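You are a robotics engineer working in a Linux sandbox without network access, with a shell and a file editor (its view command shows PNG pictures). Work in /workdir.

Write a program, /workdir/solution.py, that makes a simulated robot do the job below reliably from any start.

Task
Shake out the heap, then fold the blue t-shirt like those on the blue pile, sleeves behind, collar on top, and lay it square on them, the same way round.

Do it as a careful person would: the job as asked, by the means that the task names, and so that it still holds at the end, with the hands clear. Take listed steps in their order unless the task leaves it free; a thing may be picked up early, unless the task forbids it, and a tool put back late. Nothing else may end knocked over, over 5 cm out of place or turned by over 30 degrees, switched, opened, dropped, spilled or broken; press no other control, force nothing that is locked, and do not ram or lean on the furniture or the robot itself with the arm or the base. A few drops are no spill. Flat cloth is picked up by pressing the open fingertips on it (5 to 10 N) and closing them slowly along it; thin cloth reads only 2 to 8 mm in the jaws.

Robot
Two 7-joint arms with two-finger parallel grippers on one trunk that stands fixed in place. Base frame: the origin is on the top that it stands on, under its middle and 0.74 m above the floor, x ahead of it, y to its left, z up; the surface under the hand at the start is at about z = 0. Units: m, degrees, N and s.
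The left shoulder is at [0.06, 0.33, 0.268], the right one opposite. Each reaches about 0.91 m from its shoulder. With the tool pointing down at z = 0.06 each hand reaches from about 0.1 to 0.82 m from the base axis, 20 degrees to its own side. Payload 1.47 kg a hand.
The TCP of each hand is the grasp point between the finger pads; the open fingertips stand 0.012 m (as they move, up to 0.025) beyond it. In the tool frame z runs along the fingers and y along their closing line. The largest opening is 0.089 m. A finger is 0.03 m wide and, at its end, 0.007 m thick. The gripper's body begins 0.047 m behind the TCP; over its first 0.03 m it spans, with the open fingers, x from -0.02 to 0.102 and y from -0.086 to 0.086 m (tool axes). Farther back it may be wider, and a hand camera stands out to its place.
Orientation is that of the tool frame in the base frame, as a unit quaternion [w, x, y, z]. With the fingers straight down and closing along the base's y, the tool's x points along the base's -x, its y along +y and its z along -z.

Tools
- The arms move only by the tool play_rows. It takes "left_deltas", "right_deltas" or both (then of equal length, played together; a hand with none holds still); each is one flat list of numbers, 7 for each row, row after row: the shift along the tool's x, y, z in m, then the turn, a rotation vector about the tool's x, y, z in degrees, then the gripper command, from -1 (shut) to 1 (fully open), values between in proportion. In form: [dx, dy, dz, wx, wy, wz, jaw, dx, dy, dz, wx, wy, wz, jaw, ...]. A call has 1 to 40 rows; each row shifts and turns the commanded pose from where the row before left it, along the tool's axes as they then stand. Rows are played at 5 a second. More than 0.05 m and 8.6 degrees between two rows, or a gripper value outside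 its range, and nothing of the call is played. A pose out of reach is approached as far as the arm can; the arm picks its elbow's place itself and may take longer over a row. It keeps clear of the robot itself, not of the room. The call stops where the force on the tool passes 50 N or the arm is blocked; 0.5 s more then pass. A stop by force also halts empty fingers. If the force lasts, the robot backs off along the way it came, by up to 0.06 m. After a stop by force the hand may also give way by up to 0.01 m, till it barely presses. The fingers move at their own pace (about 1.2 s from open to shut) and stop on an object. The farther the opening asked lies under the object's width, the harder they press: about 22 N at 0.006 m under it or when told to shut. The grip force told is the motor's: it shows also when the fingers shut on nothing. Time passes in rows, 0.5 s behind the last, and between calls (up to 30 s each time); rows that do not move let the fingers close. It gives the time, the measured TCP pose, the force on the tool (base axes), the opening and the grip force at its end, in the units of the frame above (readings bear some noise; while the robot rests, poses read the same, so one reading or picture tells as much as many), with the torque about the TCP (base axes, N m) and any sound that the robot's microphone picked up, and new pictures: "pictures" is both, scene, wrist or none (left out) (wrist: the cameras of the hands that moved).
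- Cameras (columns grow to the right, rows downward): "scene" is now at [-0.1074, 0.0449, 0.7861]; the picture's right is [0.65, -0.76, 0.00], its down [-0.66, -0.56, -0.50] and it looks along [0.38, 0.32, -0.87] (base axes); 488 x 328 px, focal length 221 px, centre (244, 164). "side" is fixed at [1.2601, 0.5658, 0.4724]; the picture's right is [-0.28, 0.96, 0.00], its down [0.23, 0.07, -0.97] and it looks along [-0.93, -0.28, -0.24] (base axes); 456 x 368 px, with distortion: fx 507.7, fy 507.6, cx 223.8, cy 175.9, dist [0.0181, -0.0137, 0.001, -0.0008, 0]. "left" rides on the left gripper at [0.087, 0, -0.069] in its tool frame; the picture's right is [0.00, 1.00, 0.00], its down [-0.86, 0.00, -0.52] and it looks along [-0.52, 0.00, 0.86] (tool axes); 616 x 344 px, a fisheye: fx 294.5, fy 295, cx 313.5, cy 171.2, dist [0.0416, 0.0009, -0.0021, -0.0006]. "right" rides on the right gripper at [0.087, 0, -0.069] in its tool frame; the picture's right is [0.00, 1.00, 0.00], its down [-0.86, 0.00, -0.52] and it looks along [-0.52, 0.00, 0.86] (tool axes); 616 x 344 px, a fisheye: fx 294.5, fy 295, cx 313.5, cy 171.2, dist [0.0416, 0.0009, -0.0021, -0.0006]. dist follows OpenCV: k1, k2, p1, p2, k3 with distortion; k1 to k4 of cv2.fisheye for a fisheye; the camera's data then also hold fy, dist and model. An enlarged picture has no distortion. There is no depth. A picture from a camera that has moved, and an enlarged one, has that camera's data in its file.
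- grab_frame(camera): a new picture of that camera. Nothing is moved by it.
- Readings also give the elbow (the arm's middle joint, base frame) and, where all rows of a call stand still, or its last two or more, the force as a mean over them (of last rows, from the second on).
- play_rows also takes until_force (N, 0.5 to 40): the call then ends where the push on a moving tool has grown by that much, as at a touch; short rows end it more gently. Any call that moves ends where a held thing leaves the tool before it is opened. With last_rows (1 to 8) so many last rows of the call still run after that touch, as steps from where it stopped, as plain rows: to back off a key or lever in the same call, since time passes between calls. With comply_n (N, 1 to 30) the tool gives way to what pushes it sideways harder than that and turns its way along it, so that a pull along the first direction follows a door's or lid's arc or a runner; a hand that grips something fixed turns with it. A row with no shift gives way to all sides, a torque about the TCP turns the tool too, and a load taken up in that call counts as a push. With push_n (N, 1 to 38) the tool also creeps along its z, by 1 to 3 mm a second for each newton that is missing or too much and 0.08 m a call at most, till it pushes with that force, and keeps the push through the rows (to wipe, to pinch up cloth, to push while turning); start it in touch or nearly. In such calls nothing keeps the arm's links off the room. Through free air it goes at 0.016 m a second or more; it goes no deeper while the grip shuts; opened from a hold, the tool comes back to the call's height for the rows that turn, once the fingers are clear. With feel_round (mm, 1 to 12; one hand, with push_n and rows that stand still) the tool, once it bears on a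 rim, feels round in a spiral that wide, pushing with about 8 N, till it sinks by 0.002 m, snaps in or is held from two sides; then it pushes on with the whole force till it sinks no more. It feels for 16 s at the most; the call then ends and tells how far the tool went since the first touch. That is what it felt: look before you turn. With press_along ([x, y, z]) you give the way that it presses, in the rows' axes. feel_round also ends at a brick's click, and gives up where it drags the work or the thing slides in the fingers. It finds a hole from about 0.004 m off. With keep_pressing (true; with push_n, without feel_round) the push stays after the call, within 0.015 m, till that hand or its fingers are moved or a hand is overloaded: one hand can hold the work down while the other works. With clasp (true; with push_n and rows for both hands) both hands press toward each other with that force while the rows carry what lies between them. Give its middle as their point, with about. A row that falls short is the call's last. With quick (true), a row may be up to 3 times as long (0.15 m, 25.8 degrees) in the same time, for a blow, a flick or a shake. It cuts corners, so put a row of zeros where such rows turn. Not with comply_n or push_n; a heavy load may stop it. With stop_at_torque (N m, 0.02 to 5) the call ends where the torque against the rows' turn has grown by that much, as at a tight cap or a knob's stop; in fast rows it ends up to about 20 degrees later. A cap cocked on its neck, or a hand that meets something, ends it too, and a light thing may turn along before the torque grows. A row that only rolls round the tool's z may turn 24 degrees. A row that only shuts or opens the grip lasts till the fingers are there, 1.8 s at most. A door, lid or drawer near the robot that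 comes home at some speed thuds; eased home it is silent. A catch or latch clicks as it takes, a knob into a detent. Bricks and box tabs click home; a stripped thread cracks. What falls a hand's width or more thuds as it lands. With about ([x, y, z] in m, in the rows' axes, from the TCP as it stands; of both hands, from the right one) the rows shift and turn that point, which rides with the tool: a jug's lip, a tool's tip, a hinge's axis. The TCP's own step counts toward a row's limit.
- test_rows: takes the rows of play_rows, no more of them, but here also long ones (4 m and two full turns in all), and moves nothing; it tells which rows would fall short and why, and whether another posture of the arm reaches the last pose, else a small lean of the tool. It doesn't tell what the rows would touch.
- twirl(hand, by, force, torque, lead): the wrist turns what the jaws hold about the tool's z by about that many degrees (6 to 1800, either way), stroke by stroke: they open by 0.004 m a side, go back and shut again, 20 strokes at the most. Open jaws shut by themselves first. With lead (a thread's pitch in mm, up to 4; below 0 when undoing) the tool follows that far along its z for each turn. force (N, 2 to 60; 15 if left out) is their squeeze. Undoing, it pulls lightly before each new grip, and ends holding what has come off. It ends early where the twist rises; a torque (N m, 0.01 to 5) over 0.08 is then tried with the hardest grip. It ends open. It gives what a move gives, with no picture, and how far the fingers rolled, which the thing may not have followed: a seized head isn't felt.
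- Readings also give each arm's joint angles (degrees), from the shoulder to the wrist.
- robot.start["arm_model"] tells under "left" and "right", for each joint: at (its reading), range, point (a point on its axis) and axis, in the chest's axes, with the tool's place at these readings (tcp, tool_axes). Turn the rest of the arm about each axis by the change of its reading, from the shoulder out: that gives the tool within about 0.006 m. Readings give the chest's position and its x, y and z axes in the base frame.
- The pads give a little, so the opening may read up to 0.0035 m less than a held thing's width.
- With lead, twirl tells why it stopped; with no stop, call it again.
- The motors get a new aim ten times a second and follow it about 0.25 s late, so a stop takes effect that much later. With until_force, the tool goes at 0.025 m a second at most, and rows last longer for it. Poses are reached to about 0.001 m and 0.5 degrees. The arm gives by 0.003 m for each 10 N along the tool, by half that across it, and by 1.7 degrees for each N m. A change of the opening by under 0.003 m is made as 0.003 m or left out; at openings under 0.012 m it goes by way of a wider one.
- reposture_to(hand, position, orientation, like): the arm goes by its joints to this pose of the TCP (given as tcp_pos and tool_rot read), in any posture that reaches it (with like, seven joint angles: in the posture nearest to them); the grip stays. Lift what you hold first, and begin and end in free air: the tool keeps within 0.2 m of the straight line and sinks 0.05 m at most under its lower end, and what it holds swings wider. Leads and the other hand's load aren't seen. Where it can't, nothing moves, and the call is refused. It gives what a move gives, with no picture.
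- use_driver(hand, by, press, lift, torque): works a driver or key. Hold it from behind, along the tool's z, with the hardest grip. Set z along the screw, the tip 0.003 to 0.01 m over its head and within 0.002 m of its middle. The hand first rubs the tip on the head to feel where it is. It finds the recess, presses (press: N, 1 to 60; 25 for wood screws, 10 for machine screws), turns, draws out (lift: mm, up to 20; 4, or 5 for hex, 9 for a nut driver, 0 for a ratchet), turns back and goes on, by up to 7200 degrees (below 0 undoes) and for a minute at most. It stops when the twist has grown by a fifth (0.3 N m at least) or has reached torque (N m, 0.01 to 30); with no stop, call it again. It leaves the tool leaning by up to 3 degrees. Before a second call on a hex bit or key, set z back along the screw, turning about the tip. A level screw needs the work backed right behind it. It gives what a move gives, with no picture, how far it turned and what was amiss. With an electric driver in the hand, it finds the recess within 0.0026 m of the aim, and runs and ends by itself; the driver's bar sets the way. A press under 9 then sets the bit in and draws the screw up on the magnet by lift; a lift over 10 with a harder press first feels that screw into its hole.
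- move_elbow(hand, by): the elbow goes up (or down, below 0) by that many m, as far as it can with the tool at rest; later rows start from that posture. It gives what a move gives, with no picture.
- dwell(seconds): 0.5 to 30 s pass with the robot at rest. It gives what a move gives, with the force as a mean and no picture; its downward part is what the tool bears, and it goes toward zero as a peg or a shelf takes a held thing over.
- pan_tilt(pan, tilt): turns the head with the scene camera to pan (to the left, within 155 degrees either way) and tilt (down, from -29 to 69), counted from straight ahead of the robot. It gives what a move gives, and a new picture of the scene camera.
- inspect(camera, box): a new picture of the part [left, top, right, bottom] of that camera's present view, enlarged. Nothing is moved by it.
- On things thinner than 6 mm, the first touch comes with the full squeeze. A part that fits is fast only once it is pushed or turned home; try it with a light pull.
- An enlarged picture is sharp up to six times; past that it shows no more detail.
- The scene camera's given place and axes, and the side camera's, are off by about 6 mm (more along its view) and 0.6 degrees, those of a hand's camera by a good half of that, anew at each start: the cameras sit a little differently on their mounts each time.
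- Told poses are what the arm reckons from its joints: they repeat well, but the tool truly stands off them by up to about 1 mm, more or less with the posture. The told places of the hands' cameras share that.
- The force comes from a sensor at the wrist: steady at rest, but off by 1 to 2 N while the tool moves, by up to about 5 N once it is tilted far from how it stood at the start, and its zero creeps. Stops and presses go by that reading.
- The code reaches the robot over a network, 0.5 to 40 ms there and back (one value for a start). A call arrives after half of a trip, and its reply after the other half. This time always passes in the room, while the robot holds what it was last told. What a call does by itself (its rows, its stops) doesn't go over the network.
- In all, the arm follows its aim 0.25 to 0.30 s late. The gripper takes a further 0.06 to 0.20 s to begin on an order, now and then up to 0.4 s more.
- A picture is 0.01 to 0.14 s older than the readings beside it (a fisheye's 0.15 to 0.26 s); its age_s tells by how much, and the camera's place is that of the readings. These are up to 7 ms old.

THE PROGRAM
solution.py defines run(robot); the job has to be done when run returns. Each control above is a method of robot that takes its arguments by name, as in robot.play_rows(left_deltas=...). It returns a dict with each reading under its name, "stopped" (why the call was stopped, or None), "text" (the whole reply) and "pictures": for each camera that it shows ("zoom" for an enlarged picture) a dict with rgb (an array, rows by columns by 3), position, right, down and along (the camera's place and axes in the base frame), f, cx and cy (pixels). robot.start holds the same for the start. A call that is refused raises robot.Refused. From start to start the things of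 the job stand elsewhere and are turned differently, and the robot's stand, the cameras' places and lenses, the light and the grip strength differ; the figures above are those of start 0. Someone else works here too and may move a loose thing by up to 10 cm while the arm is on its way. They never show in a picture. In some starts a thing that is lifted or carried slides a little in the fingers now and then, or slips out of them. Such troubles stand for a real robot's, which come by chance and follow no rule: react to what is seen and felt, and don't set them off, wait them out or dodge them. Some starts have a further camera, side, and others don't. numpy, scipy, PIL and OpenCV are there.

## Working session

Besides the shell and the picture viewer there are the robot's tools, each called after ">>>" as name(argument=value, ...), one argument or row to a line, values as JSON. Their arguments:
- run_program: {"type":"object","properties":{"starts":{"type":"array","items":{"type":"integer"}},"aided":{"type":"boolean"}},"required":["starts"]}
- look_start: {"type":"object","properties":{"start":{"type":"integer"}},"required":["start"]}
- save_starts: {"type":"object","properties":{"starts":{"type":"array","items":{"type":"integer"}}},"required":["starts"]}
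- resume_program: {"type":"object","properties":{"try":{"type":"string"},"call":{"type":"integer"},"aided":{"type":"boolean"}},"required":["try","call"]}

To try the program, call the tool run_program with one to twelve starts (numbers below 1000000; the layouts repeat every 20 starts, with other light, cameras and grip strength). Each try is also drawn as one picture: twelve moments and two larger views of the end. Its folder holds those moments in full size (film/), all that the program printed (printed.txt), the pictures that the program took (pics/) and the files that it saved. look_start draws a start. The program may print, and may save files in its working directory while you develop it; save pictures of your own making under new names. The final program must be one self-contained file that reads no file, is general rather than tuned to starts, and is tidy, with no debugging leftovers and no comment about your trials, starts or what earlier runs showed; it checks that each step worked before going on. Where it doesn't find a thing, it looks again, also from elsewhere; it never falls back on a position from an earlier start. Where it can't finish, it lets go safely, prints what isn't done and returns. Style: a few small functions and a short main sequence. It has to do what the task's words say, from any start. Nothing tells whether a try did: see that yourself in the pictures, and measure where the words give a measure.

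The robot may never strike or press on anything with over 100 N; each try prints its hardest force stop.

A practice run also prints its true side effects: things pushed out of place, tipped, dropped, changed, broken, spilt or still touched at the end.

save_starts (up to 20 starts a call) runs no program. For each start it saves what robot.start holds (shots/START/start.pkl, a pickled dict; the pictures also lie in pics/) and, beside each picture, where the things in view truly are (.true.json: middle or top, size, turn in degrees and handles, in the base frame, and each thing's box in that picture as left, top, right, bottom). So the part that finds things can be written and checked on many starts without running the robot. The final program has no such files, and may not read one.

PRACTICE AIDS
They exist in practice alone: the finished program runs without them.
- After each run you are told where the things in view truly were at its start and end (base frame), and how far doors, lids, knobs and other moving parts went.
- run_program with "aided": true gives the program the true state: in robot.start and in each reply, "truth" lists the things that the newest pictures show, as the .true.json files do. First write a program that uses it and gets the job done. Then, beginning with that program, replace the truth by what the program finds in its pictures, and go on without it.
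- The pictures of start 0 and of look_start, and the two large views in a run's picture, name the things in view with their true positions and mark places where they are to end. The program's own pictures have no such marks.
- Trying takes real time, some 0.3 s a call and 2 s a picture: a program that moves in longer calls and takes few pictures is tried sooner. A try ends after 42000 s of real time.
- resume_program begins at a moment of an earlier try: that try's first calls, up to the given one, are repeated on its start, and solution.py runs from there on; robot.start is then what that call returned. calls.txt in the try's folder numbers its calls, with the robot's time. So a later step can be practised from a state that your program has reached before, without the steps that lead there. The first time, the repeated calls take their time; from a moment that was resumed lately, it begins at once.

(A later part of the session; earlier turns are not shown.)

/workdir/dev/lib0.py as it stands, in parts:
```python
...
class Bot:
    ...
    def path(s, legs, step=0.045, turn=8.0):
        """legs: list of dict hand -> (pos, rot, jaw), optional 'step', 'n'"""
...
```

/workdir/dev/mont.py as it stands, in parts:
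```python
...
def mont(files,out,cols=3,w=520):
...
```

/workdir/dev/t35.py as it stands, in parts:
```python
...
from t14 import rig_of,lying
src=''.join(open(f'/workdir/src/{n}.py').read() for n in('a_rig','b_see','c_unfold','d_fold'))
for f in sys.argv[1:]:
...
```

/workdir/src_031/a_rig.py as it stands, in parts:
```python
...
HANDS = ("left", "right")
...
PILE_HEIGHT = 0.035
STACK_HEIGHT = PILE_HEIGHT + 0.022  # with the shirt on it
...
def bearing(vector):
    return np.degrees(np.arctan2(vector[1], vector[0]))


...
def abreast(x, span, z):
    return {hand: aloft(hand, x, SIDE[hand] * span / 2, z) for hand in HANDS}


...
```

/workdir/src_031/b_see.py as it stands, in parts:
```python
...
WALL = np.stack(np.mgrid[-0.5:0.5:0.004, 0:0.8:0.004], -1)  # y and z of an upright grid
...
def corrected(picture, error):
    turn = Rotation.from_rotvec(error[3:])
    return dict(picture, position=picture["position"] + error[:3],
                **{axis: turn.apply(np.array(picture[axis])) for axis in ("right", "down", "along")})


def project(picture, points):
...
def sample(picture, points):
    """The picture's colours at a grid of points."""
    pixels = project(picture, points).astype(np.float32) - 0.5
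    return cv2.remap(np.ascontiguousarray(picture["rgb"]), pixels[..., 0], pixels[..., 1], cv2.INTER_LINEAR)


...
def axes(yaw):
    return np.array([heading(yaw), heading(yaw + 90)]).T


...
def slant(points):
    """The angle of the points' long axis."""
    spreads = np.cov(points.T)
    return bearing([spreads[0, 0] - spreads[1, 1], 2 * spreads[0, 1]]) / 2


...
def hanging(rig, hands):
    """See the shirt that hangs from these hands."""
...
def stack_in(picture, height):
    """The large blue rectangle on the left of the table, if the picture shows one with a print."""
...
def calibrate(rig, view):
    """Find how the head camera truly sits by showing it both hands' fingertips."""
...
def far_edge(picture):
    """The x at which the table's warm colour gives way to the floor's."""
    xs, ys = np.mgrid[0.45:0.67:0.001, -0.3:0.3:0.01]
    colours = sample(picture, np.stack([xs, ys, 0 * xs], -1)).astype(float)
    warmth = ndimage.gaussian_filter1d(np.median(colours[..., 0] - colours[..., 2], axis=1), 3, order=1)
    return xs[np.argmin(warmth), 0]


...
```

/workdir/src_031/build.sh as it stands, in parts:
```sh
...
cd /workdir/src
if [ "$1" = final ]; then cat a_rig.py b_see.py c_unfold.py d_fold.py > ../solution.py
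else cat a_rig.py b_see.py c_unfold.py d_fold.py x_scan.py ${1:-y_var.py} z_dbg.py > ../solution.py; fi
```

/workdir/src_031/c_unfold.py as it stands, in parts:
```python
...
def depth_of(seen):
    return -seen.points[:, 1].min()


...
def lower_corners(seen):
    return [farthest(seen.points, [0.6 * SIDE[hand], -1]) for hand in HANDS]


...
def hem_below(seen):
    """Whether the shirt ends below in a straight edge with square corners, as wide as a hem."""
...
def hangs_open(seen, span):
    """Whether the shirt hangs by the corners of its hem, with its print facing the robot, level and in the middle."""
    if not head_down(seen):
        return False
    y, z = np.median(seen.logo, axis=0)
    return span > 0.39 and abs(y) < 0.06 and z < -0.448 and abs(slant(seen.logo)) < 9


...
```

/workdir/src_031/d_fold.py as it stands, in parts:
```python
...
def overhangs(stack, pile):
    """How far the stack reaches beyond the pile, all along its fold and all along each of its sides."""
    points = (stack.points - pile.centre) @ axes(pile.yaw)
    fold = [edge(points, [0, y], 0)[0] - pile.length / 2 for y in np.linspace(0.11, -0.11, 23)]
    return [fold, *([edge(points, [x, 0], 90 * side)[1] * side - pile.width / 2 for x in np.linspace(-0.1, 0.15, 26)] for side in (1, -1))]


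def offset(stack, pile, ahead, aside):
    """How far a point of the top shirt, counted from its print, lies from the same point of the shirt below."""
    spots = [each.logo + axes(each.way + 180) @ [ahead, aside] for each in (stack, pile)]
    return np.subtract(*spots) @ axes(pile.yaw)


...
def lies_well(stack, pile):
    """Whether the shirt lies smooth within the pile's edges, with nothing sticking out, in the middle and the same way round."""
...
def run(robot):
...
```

View /workdir/runs/031_start501/film.png

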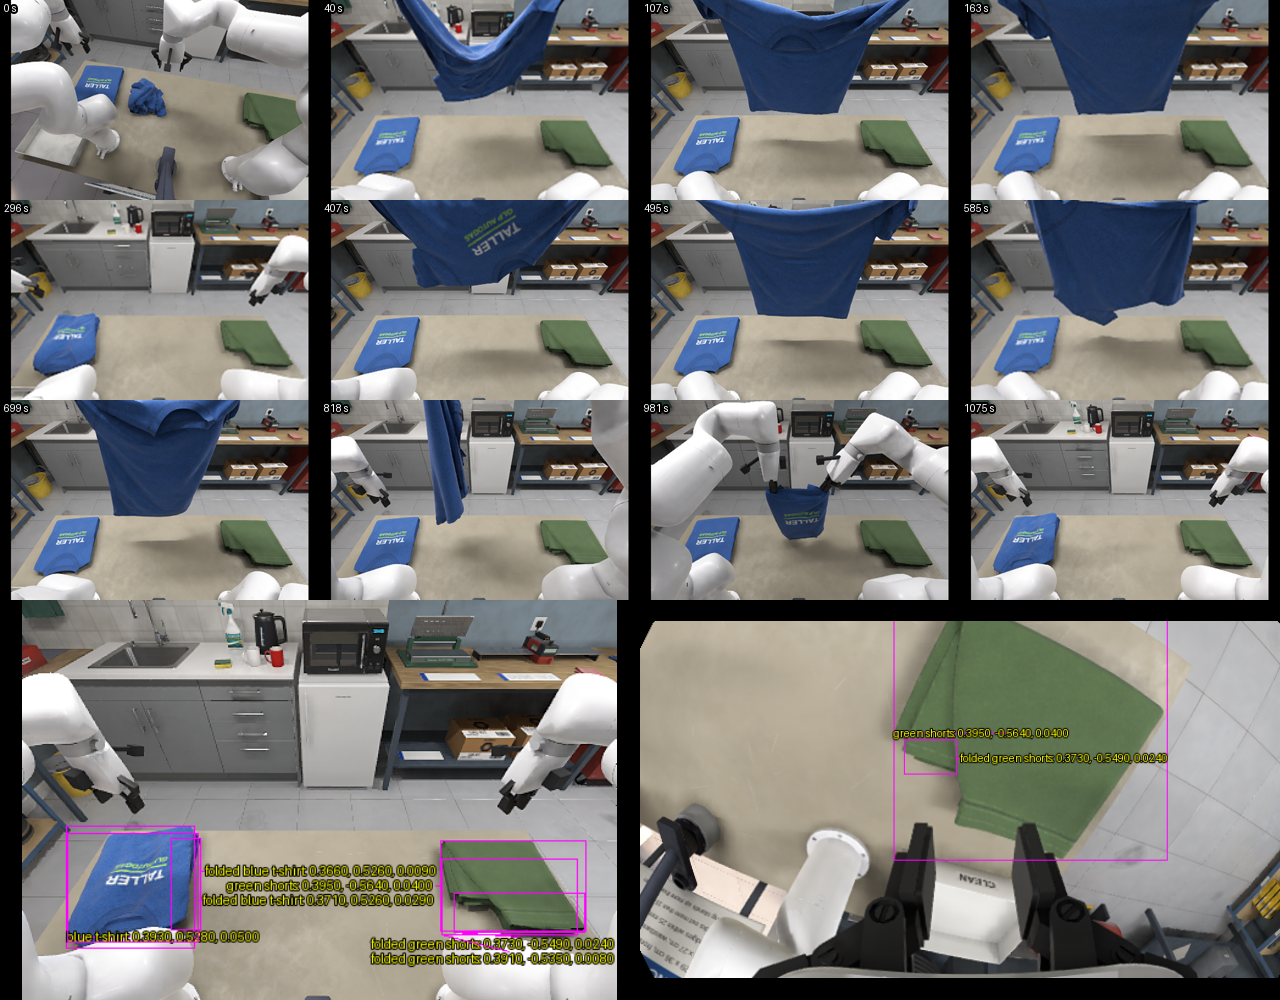

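```bash
cd /workdir; ls shots/1 shots/1/pics; cat shots/1/pics/*scene*.true.json | head -c 1500; echo; cat dev/mont.py; cat dev/t34.py; cat runs/031_start501/pics/020_scene.json; echo; cat runs/031_start501/pics/022_zoom.json
```

```text
shots/1:
pics
start.pkl

shots/1/pics:
000_left.json
000_left.png
000_left.true.json
000_right.json
000_right.png
000_right.true.json
000_scene.json
000_scene.png
000_scene.true.json
000_side.json
000_side.png
000_side.true.json
{"time_s": 0.0, "things": [{"name": "blue t-shirt", "centre": [0.342, 0.198, 0.044], "corners": [[0.252, 0.268, 0.003], [0.276, 0.053, 0.007], [0.45, 0.126, 0.01], [0.405, 0.273, 0.061]], "top_z": 0.144, "own_corners": [[0.248, 0.19, 0.004], [0.352, 0.216, 0.002], [0.261, 0.073, 0.012], [0.273, 0.257, 0.001]], "lies_open": 0.12, "neck": [0.451, 0.166, 0.005], "box": [252, 164, 306, 226]}, {"name": "folded blue t-shirt", "centre": [0.371, 0.526, 0.029], "size": [0.286, 0.372, 0.02], "yaw": 97.0, "tilt": 0, "foot_top_z": [0.02, 0.039], "box": [209, 125, 264, 178]}, {"name": "folded blue t-shirt", "centre": [0.366, 0.526, 0.009], "size": [0.286, 0.372, 0.02], "yaw": 95.0, "tilt": 0, "foot_top_z": [-0.004, 0.022]}]}
import sys,cv2,numpy as np,os
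def mont(files,out,cols=3,w=520):
    ims=[]
    for f in files:
        im=cv2.imread(f) if isinstance(f,str) else f
        s=w/im.shape[1]; im=cv2.resize(im,None,fx=s,fy=s,interpolation=cv2.INTER_AREA if s<1 else cv2.INTER_CUBIC)
        if isinstance(f,str): cv2.putText(im,os.path.basename(f)[:-4],(3,14),0,0.5,(0,255,255),1)
        ims.append(im)
    rows=[]
    for i in range(0,len(ims),cols):
        r=ims[i:i+cols]; H=max(a.shape[0] for a in r)
        row=np.zeros((H,w*cols,3),np.uint8)
        for k,a in enumerate(r): row[:a.shape[0],k*w:k*w+a.shape[1]]=a[:,:w]
        rows.append(row)
    cv2.imwrite(out,np.vstack(rows))
if __name__=='__main__':
    mont(sys.argv[3:],'/workdir/v/m.png',int(sys.argv[1]),int(sys.argv[2]))
"""replay the final check on saved pictures"""
import sys,glob; sys.path.insert(0,'/workdir/dev')
from t14 import *
for r in sys.argv[1:]:
    vs=sorted(glob.glob(r+'/s*view_stack.pkl'))
    if len(vs)<3: continue
    pile=stack_in(rig_of(vs[1]).S['pic'],0.035); fs=sorted(glob.glob(r+'/s*_scan.pkl'))
    for f in ([fs[0]] if len(fs)==4 else [])+vs[2:]:
        S=rig_of(f).S; now=stack_in(S['pic'],STACK_HEIGHT)
        if not now: print(f,'none'); continue
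        T=S['truth']; neck=''
        if T: s,p=T['blue t-shirt'],T['folded blue t-shirt']; neck=(1000*(np.array(s['neck'][:2])-p['centre'][:2])@axes(p['yaw']-90)).round()
        ahead,aside=((now.creases-pile.centre)@axes(pile.yaw)).T
        print(f[5:-4].replace('_start','/')[:17].ljust(17),str(lies_well(now,pile))[0],*['| %s n%3d o%3.0f l%3.0f'%(str(wants_stroke(now,pile,s))[0],np.sum((ahead>0.06)&(aside*s>0)),1000*np.mean(overhangs(now,pile)[0][::s][:8]),1000*offset(now,pile,0,0.1*s)[0]) for s in(1,-1)],'| turn %4.1f'%((now.way-pile.way+180)%360-180),'pw %4.1f'%((pile.way-pile.yaw)%360-180),(1000*offset(now,pile,-0.1,0)).round(),neck)
{"position": [-0.0737, -0.0, 0.8083], "right": [0.0, -1.0, 0.0], "down": [-0.6956, 0.0, -0.7184], "along": [0.7184, 0.0, -0.6956], "f": 234.7, "cx": 244.0, "cy": 164.0, "age_s": 0.022}
{"position": [-0.0738, -0.0, 0.8083], "right": [0.0, -1.0, 0.0], "down": [-0.6956, 0.0, -0.7184], "along": [0.7184, 0.0, -0.6956], "f": 388.2, "cx": 244.8, "cy": 56.7, "age_s": 0.031}
```

```bash
cd /workdir; cat > dev/u1.py <<'E'
"""clean runs: final views (each lay-down's last view) with the true pile box, and the check's numbers.  u1.py last|ends|all runs"""
import sys,glob,json,os,cv2,numpy as np
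sys.path.insert(0,'/workdir/dev'); from mont import mont
for n in ('a_rig','b_see','c_unfold','d_fold'): exec(open(f'/workdir/src/{n}.py').read())
def load(f):
    p=json.load(open(f[:-4]+'.json')); p={k:(np.array(v) if isinstance(v,list) and k!='dist' else v) for k,v in p.items()}
    p['rgb']=cv2.imread(f)[:,:,::-1].copy(); return p
def true_pile(run):
    s=int(run.rstrip('/').split('start')[1])%20
    T=json.load(open(f'/workdir/shots/{s}/pics/000_scene.true.json'))['things']
    return [t for t in T if t['name']=='folded blue t-shirt' and t['centre'][2]>0.02][0]
def view(f,z,t,label=''):
    pic=load(f); c=np.array(t['centre'][:2]); A=axes(t['yaw']-90); res=0.001
    U,V=np.meshgrid(np.arange(0.25,-0.25,-res),np.arange(0.21,-0.21,-res),indexing='ij')
    P=c+np.stack([U,V],-1)@A.T
    uv=project(pic,np.insert(P,2,z,axis=-1)).astype(np.float32)-0.5
    im=cv2.remap(np.ascontiguousarray(pic['rgb'][:,:,::-1]),uv[...,0],uv[...,1],cv2.INTER_CUBIC)
    im=np.clip(im.astype(float)*1.3,0,255).astype(np.uint8)
    px=lambda u,v:(int((0.21-v)/res),int((0.25-u)/res))
    cv2.rectangle(im,px(0.186,0.143),px(-0.186,-0.143),(0,255,255),1)
    cv2.putText(im,f.split('start')[1].replace('pics/','')[:7]+' '+label,(3,16),0,0.6,(0,255,255),2)
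    return im
def laydowns(run):
    """[(pile picture, [views after the lay-down])]"""
    fs=sorted(f for f in glob.glob(run+'/pics/*.png') if '/000_' not in f); out=[]; groups=[]
    for i,f in enumerate(fs):
        if f.endswith('left.png'):
            if groups and groups[-1][-1][0]==i-1: groups[-1].append((i,f))
            else: groups.append([(i,f)])
    for a,b in zip(groups,groups[1:]):
        if len(b)>1 and fs[b[0][0]-1].endswith('scene.png'): out.append((a[-1][1],[f for _,f in b]))
    return out
def numbers(stack,pile):
    sides=overhangs(stack,pile); f,l,r=(np.percentile(s,90) for s in sides)
    st=[max(s)-np.median(s) for s in sides]; off=[offset(stack,pile,a,0)-[0.004,0] for a in(0,-0.1)]
    return 'fold %3.0f L %3.0f R %3.0f stick %s creases %3d off %s %s turn %4.1f'%(1000*f,1000*l,1000*r,(1000*np.array(st)).round().astype(int),len(stack.creases),*[(1000*o).round().astype(int) for o in off],(stack.way-pile.way+180)%360-180)
if __name__=='__main__':
    ims=[]
    for r in sys.argv[2:]:
        t=true_pile(r); L=laydowns(r)
        for k,(pf,vs) in enumerate(L):
            pile=stack_in(load(pf),PILE_HEIGHT)
            for f in vs:
                s=stack_in(load(f),STACK_HEIGHT); ok=s is not None and lies_well(s,pile)
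                if f==vs[-1] or sys.argv[1]=='all': print(f[5:-9].replace('_start','/').replace('pics/',''),str(ok)[0],numbers(s,pile) if s else None)
                if sys.argv[1]=='all' or f==vs[-1] and (sys.argv[1]=='ends' or k==len(L)-1): ims.append(view(f,0.055,t,str(ok)))
    mont(ims,'/workdir/v/m.png',min(len(ims),4),420)
E
python dev/u1.py ends runs/031_*
```

```text
031/500/162 T fold  -1 L  -2 R  14 stick [5 2 4] creases   0 off [-5 -8] [ -5 -11] turn  1.8
031/501/190 F fold  10 L   0 R  25 stick [ 8  7 20] creases   0 off [2 2] [ 2 -3] turn  2.7
031/501/535 T fold   2 L  -4 R  12 stick [ 3  2 10] creases   0 off [-11  -1] [-11 -11] turn  6.0
031/502/183 T fold   4 L   3 R  12 stick [3 6 5] creases   0 off [-22  14] [-22  13] turn  0.5
031/503/166 T fold   5 L  13 R   4 stick [ 1 10  3] creases   0 off [-11  -6] [-11  -4] turn -0.8
031/504/161 F fold   3 L   9 R  16 stick [5 8 5] creases   0 off [-20 -42] [-20 -39] turn -1.6
031/504/371 T fold   8 L   6 R  11 stick [2 2 5] creases   0 off [11  3] [11  3] turn -0.0
031/505/180 T fold   7 L  -7 R  18 stick [3 1 7] creases   0 off [-5 -5] [-5 -9] turn  2.5
```

View /workdir/v/m.png

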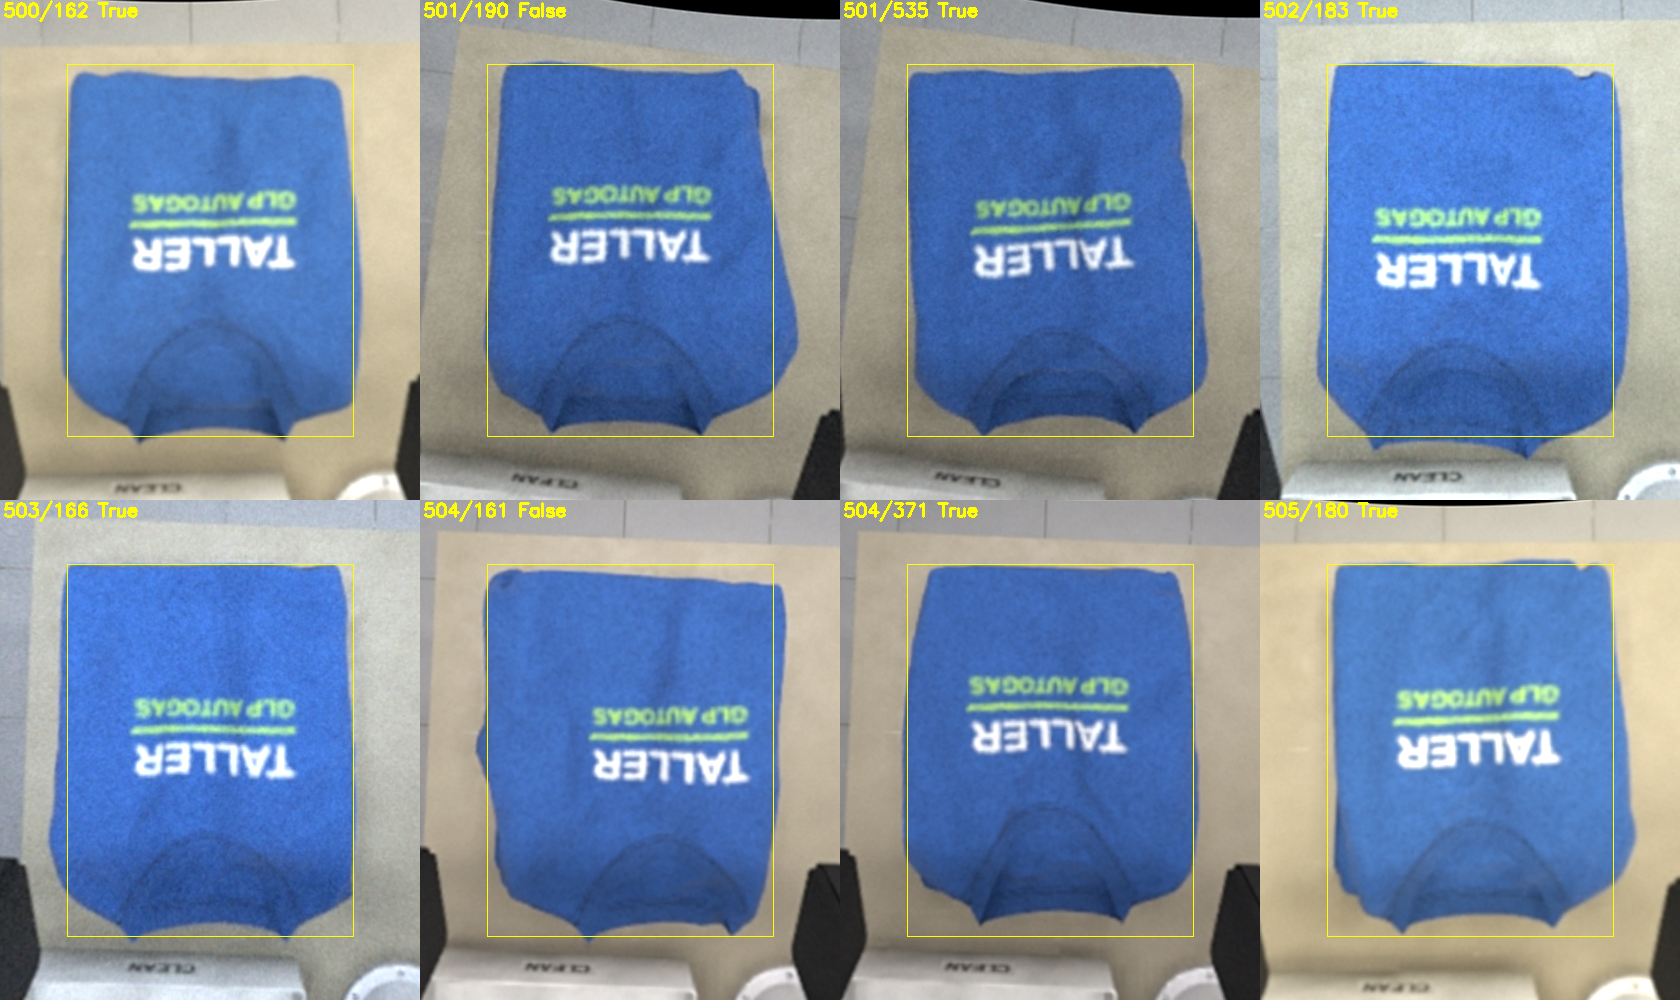

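```bash
cd /workdir; cat > dev/u2.py <<'E'
"""clean runs: per lay-down: doubled shirt, packet on the table, hanging, first view on the pile, last view"""
from u1 import *
def top(f,z=0.01):
    pic=load(f); U,V=np.meshgrid(np.arange(0.63,0.13,-0.001),np.arange(0.21,-0.21,-0.001),indexing='ij')
    im=sample(pic,np.stack([U,V,0*U+z],-1))[:,:,::-1]; im=np.clip(im*1.4,0,255).astype(np.uint8).copy()
    cv2.putText(im,f.split('start')[1].replace('pics/','')[:7],(3,16),0,0.6,(0,255,255),2); return im
def wall(f,x):
    pic=load(f); Z,Y=np.meshgrid(np.arange(0.48,-0.02,-0.001),np.arange(0.21,-0.21,-0.001),indexing='ij')
    return np.clip(sample(pic,np.stack([0*Z+x,Y,Z],-1))[:,:,::-1]*1.4,0,255).astype(np.uint8).copy()
if __name__=='__main__':
    ims=[]
    for r in sys.argv[1:]:
        t=true_pile(r); fs=sorted(glob.glob(r+'/pics/*.png'))
        for pf,vs in laydowns(r):
            i=fs.index(vs[0]); ims+=[top(fs[i-2]),wall(fs[i-1],t['centre'][0]+0.02),view(vs[0],0.055,t),view(vs[-1],0.055,t)]
    mont(ims,'/workdir/v/m.png',8,240)
E
python dev/u2.py runs/031_*
```

```text
(no output)
```

View /workdir/v/m.png

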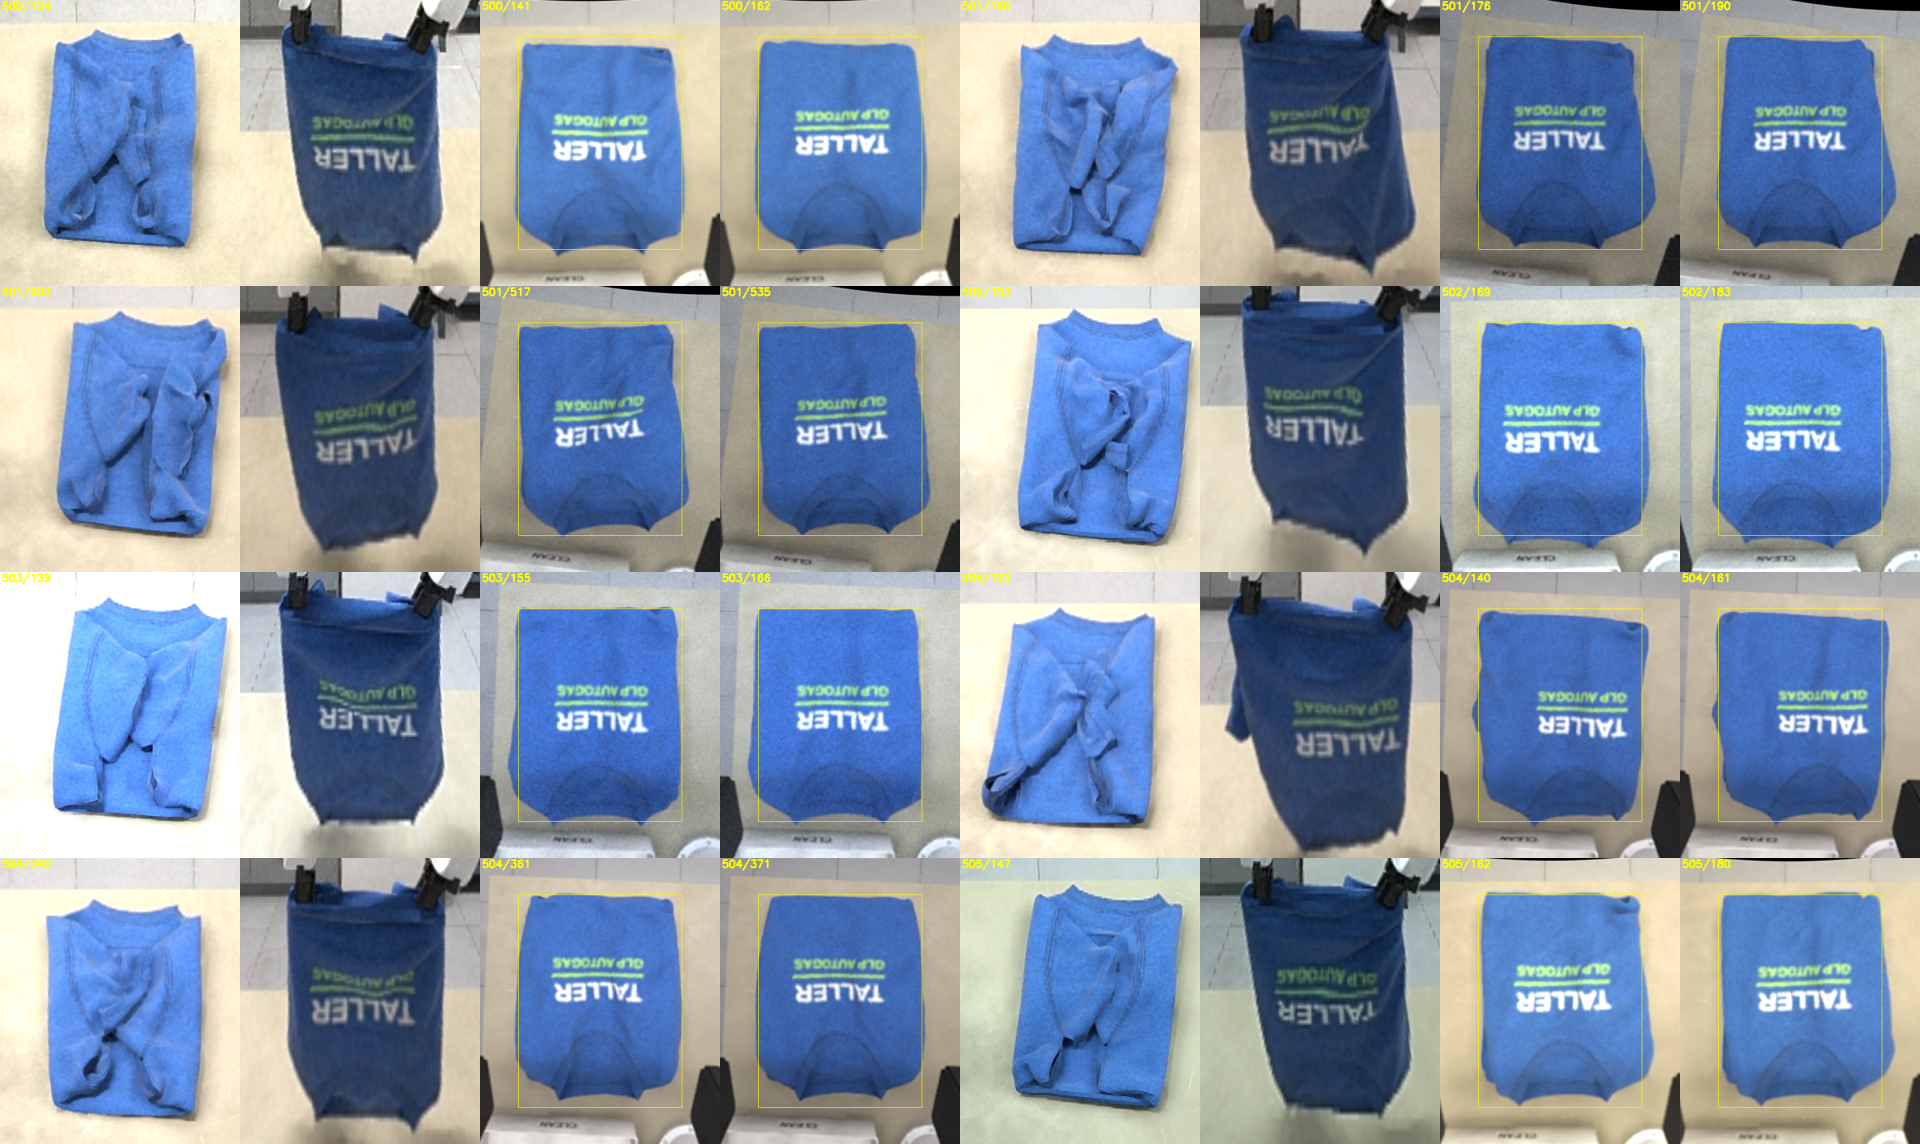

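```bash
cd /workdir; python - <<'E'
import sys; sys.path.insert(0,'dev')
from u1 import *
fs=[f for f in sorted(glob.glob('runs/031_start501/pics/*.png')) if 195<int(os.path.basename(f)[:3])<430]
mont(fs,'v/m.png',6,320)
E
awk '{print $1,$2,$4}' runs/031_start501/calls.txt | sed -n '170,400p' | grep -v play_rows | tr '\n' ';'
```

```text
173 384.9 grab_frame;175 388.5 inspect;182 406.7 grab_frame;187 416.3 inspect;194 431.8 grab_frame;197 438.5 inspect;199 441.6 inspect;201 444.8 inspect;205 450.0 inspect;212 466.6 grab_frame;215 473.8 inspect;219 481.1 reposture_to;220 481.1 inspect;227 495.4 grab_frame;230 502.2 inspect;234 508.9 reposture_to;235 508.9 inspect;243 531.0 grab_frame;245 534.6 inspect;252 555.7 grab_frame;257 567.4 reposture_to;258 567.4 inspect;265 587.0 grab_frame;270 597.2 reposture_to;271 597.2 inspect;278 618.1 grab_frame;281 624.9 inspect;285 631.2 reposture_to;286 631.2 inspect;293 643.4 grab_frame;296 650.8 inspect;300 655.7 inspect;307 668.8 grab_frame;312 681.3 inspect;320 699.3 grab_frame;325 708.2 inspect;332 724.3 grab_frame;337 735.7 reposture_to;338 735.7 inspect;345 754.3 grab_frame;350 764.5 reposture_to;351 764.5 inspect;358 782.4 grab_frame;363 791.0 inspect;368 803.2 reposture_to;369 804.7 reposture_to;370 804.7 inspect;375 817.6 grab_frame;377 821.5 inspect;384 838.9 grab_frame;389 847.5 inspect;396 862.9 grab_frame;399 869.8 inspect;
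```

View /workdir/v/m.png

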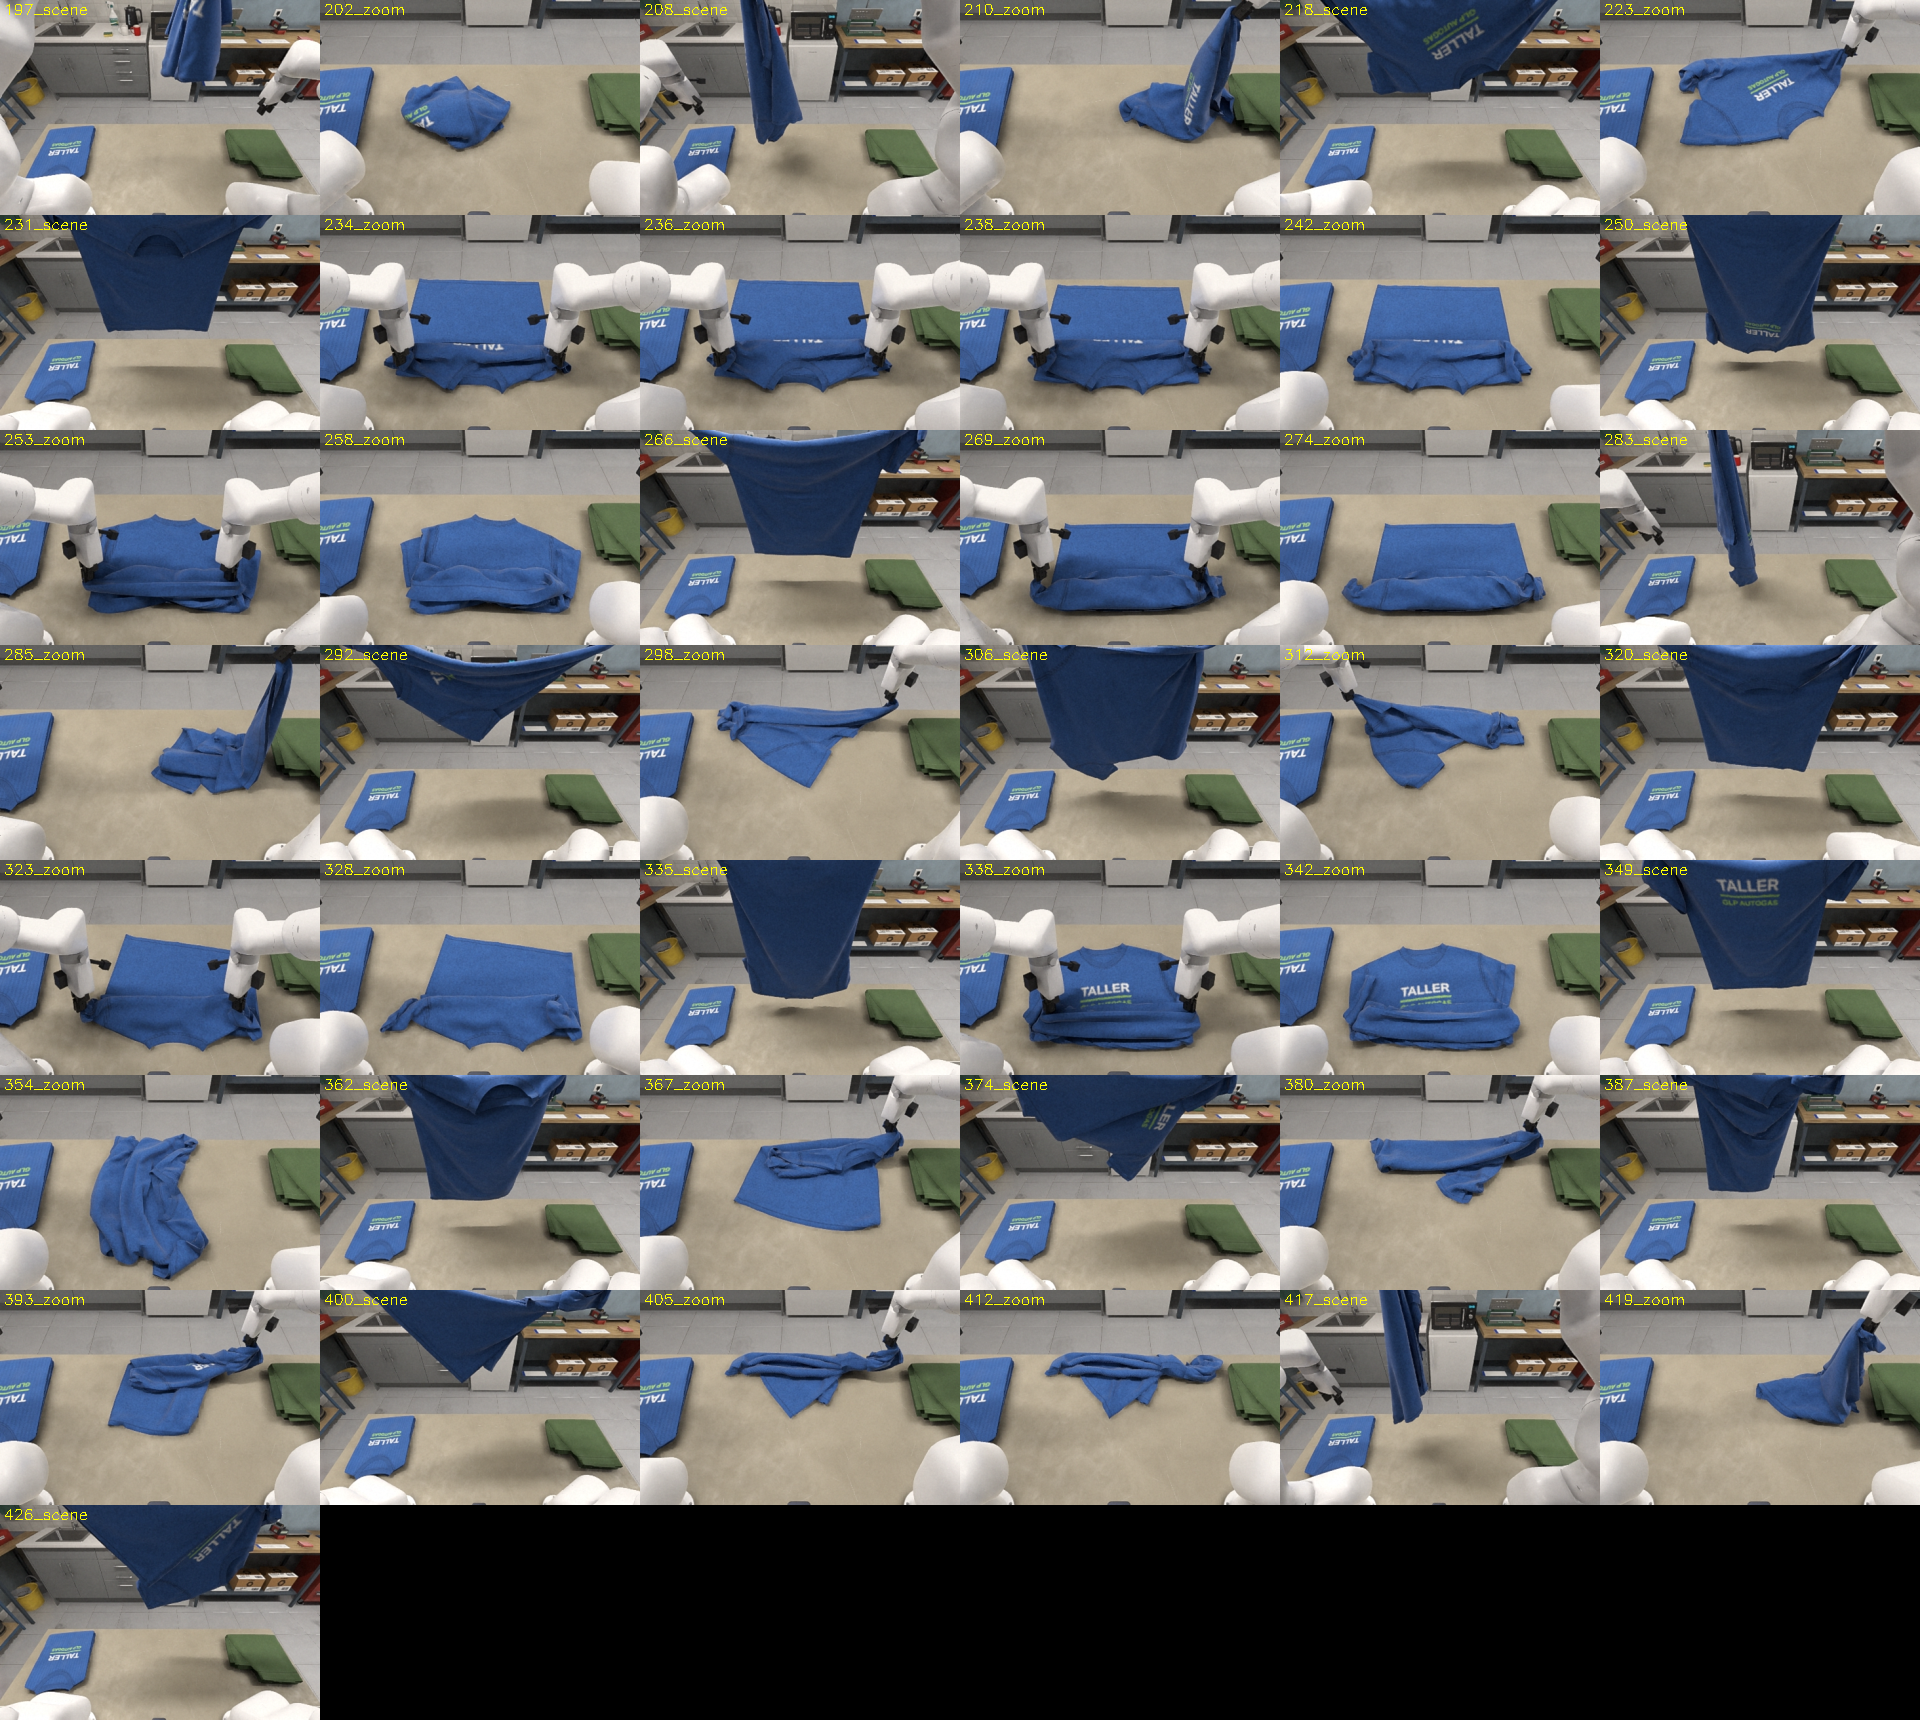

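```bash
cd /workdir; cat > dev/u3.py <<'E'
"""clean runs: the spread pictures with the decisions' numbers"""
from u1 import *
class R:
    def __init__(s,run):
        s.pile=stack_in(load(sorted(glob.glob(run+'/pics/*left.png'))[1]),PILE_HEIGHT); s.table_edge=0.6
        z=sorted(glob.glob(run+'/pics/*zoom.png')); view=load(sorted(glob.glob(run+'/pics/*scene.png'))[1]); s.pic=load(z[0]); s.camera_error=np.zeros(6)
        calibrate(s,view); s.pic=load(z[1]); s.table_edge=far_edge(s.picture()); s.table_box=None
    def move(s,g,*a): s.g=g
    def tip(s,h): return s.g[h].tip
    def rot(s,h): return s.g[h].rot
    def picture(s,camera=None,box=None): return corrected(s.pic,s.camera_error)
def hem_numbers(seen):
    left, right = lower_corners(seen); width = np.linalg.norm(left - right)
    along, up = ((seen.points - right) @ axes(bearing(left - right))).T
    inside = (abs(up - 0.1) < 0.1) & (abs(along - width / 2) < width / 2); cells = 0.2 * width / 0.004 ** 2
    return width,((up < 0.2).sum() + cells - 2 * inside.sum())/cells
if __name__=='__main__':
    ims=[]
    for run in sys.argv[1:]:
        r=R(run); print(run,r.camera_error.round(3),r.table_edge); r.g=abreast(0.42,0.4,0.76)
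        for f in sorted(glob.glob(run+'/pics/*scene.png'))[2:]:
            r.pic=load(f)
            try: seen=hanging(r,HANDS)
            except Miss: continue
            P=seen.points; top=P[abs(P[:,1]+0.25)<0.01,0]
            if len(top)==0 or np.ptp(top)<0.27: continue
            L=seen.logo
            print(os.path.basename(f)[:3],'depth %.3f hem w %.3f misfit %.2f %s'%(depth_of(seen),*hem_numbers(seen),hem_below(seen)),'logo n',len(L),*(['%.3f %.3f slant %.1f'%(*np.median(L,0),slant(L)),'OPEN' if hangs_open(seen,0.41) else ''] if len(L) else []),'w@.25 %.3f'%np.ptp(top))
            im=sample(r.picture(),np.insert(WALL,0,0.42,axis=-1)).transpose(1,0,2)[::-1,::-1,::-1].copy(); im=np.clip(im*1.5,0,255).astype(np.uint8)
            cv2.putText(im,run[-3:]+'/'+os.path.basename(f)[:3],(3,16),0,0.6,(0,255,255),1); ims.append(im)
    mont(ims,'/workdir/v/m.png',9,210)
E
python dev/u3.py runs/031_*
```

```text
runs/031_start500 [-0.005 -0.001  0.006  0.004  0.    -0.007] 0.598
031 depth 0.412 hem w 0.320 misfit 0.53 False logo n 0 w@.25 0.372
047 depth 0.636 hem w 0.175 misfit 1.05 False logo n 247 -0.060 -0.304 slant -68.6  w@.25 0.440
062 depth 0.516 hem w 0.437 misfit 0.06 True logo n 0 w@.25 0.456
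081 depth 0.648 hem w 0.481 misfit 0.26 False logo n 309 0.012 -0.464 slant -5.6 OPEN w@.25 0.416
runs/031_start501 [ 0.005 -0.001 -0.007 -0.002  0.001 -0.002] 0.597
032 depth 0.392 hem w 0.312 misfit 0.55 False logo n 0 w@.25 0.392
048 depth 0.652 hem w 0.059 misfit 4.00 False logo n 258 -0.064 -0.314 slant -70.2  w@.25 0.488
064 depth 0.528 hem w 0.424 misfit 0.08 True logo n 0 w@.25 0.456
083 depth 0.660 hem w 0.444 misfit 0.33 False logo n 310 0.012 -0.472 slant -9.4  w@.25 0.400
101 depth 0.552 hem w 0.421 misfit 0.12 True logo n 0 w@.25 0.436
118 depth 0.676 hem w 0.364 misfit 0.45 False logo n 316 0.000 -0.472 slant -0.1 OPEN w@.25 0.416
218 depth 0.352 hem w 0.460 misfit 0.33 False logo n 250 -0.024 -0.116 slant -31.4  w@.25 0.460
231 depth 0.488 hem w 0.444 misfit 0.08 True logo n 0 w@.25 0.456
250 depth 0.656 hem w 0.472 misfit 0.25 False logo n 286 -0.018 -0.460 slant 10.8  w@.25 0.416
266 depth 0.564 hem w 0.449 misfit 0.07 True logo n 0 w@.25 0.456
292 depth 0.364 hem w 0.051 misfit 5.13 False logo n 0 w@.25 0.280
306 depth 0.624 hem w 0.432 misfit 0.40 False logo n 0 w@.25 0.516
320 depth 0.560 hem w 0.443 misfit 0.10 True logo n 0 w@.25 0.456
335 depth 0.656 hem w 0.445 misfit 0.22 True logo n 231 -0.128 -0.456 slant 16.8  w@.25 0.408
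349 depth 0.580 hem w 0.445 misfit 0.07 True logo n 244 0.020 -0.144 slant -0.3  w@.25 0.448
362 depth 0.544 hem w 0.304 misfit 0.29 False logo n 0 w@.25 0.392
387 depth 0.488 hem w 0.244 misfit 0.23 False logo n 0 w@.25 0.276
426 depth 0.404 hem w 0.312 misfit 0.34 False logo n 60 -0.144 -0.134 slant -46.7  w@.25 0.340
438 depth 0.452 hem w 0.353 misfit 0.13 True logo n 0 w@.25 0.360
458 depth 0.656 hem w 0.456 misfit 0.27 False logo n 305 -0.016 -0.472 slant 9.0 OPEN w@.25 0.404
runs/031_start502 [ 0.004 -0.001 -0.006  0.003  0.001 -0.007] 0.596
045 depth 0.328 hem w 0.516 misfit 0.23 False logo n 0 w@.25 0.272
061 depth 0.564 hem w 0.253 misfit 0.53 False logo n 226 -0.012 -0.404 slant 3.0  w@.25 0.368
086 depth 0.588 hem w 0.425 misfit 0.07 True logo n 0 w@.25 0.432
104 depth 0.668 hem w 0.152 misfit 1.39 False logo n 262 0.004 -0.468 slant -1.0 OPEN w@.25 0.404
runs/031_start503 [-0.006  0.     0.007  0.007 -0.001 -0.007] 0.598
045 depth 0.436 hem w 0.201 misfit 0.89 False logo n 0 w@.25 0.344
061 depth 0.672 hem w 0.451 misfit 0.40 False logo n 173 0.120 -0.316 slant 76.4  w@.25 0.604
076 depth 0.520 hem w 0.433 misfit 0.08 True logo n 0 w@.25 0.452
094 depth 0.652 hem w 0.436 misfit 0.34 False logo n 189 -0.008 -0.464 slant 5.8 OPEN w@.25 0.416
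runs/031_start504 [ 0.008  0.002 -0.004  0.006 -0.007 -0.002] 0.597
045 depth 0.384 hem w 0.315 misfit 0.47 False logo n 171 0.056 -0.152 slant 32.5  w@.25 0.416
061 depth 0.480 hem w 0.416 misfit 0.09 True logo n 0 w@.25 0.452
078 depth 0.660 hem w 0.437 misfit 0.30 False logo n 255 0.012 -0.472 slant 0.8 OPEN w@.25 0.404
215 depth 0.648 hem w 0.111 misfit 1.42 False logo n 0 w@.25 0.408
230 depth 0.712 hem w 0.460 misfit 0.42 False logo n 0 w@.25 0.464
245 depth 0.604 hem w 0.000 misfit inf False logo n 0 w@.25 0.356
262 depth 0.608 hem w 0.104 misfit 2.96 False logo n 264 0.100 -0.306 slant 64.5  w@.25 0.456
275 depth 0.356 hem w 0.324 misfit 0.45 False logo n 226 0.008 -0.134 slant 28.4  w@.25 0.420
287 depth 0.508 hem w 0.393 misfit 0.15 True logo n 0 w@.25 0.444
302 depth 0.684 hem w 0.301 misfit 0.42 False logo n 259 0.012 -0.460 slant 5.3 OPEN w@.25 0.416
runs/031_start505 [ 0.002  0.002 -0.003  0.006  0.     0.001] 0.6
046 depth 0.412 hem w 0.306 misfit 0.41 False logo n 0 w@.25 0.392
062 depth 0.636 hem w 0.180 misfit 0.91 False logo n 224 -0.088 -0.320 slant -69.8  w@.25 0.480
078 depth 0.524 hem w 0.444 misfit 0.08 True logo n 0 w@.25 0.464
096 depth 0.652 hem w 0.437 misfit 0.25 True logo n 235 -0.004 -0.468 slant 2.1 OPEN w@.25 0.412/workdir/dev/u3.py:16: RuntimeWarning: divide by zero encountered in scalar divide
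  return width,((up < 0.2).sum() + cells - 2 * inside.sum())/cells
```

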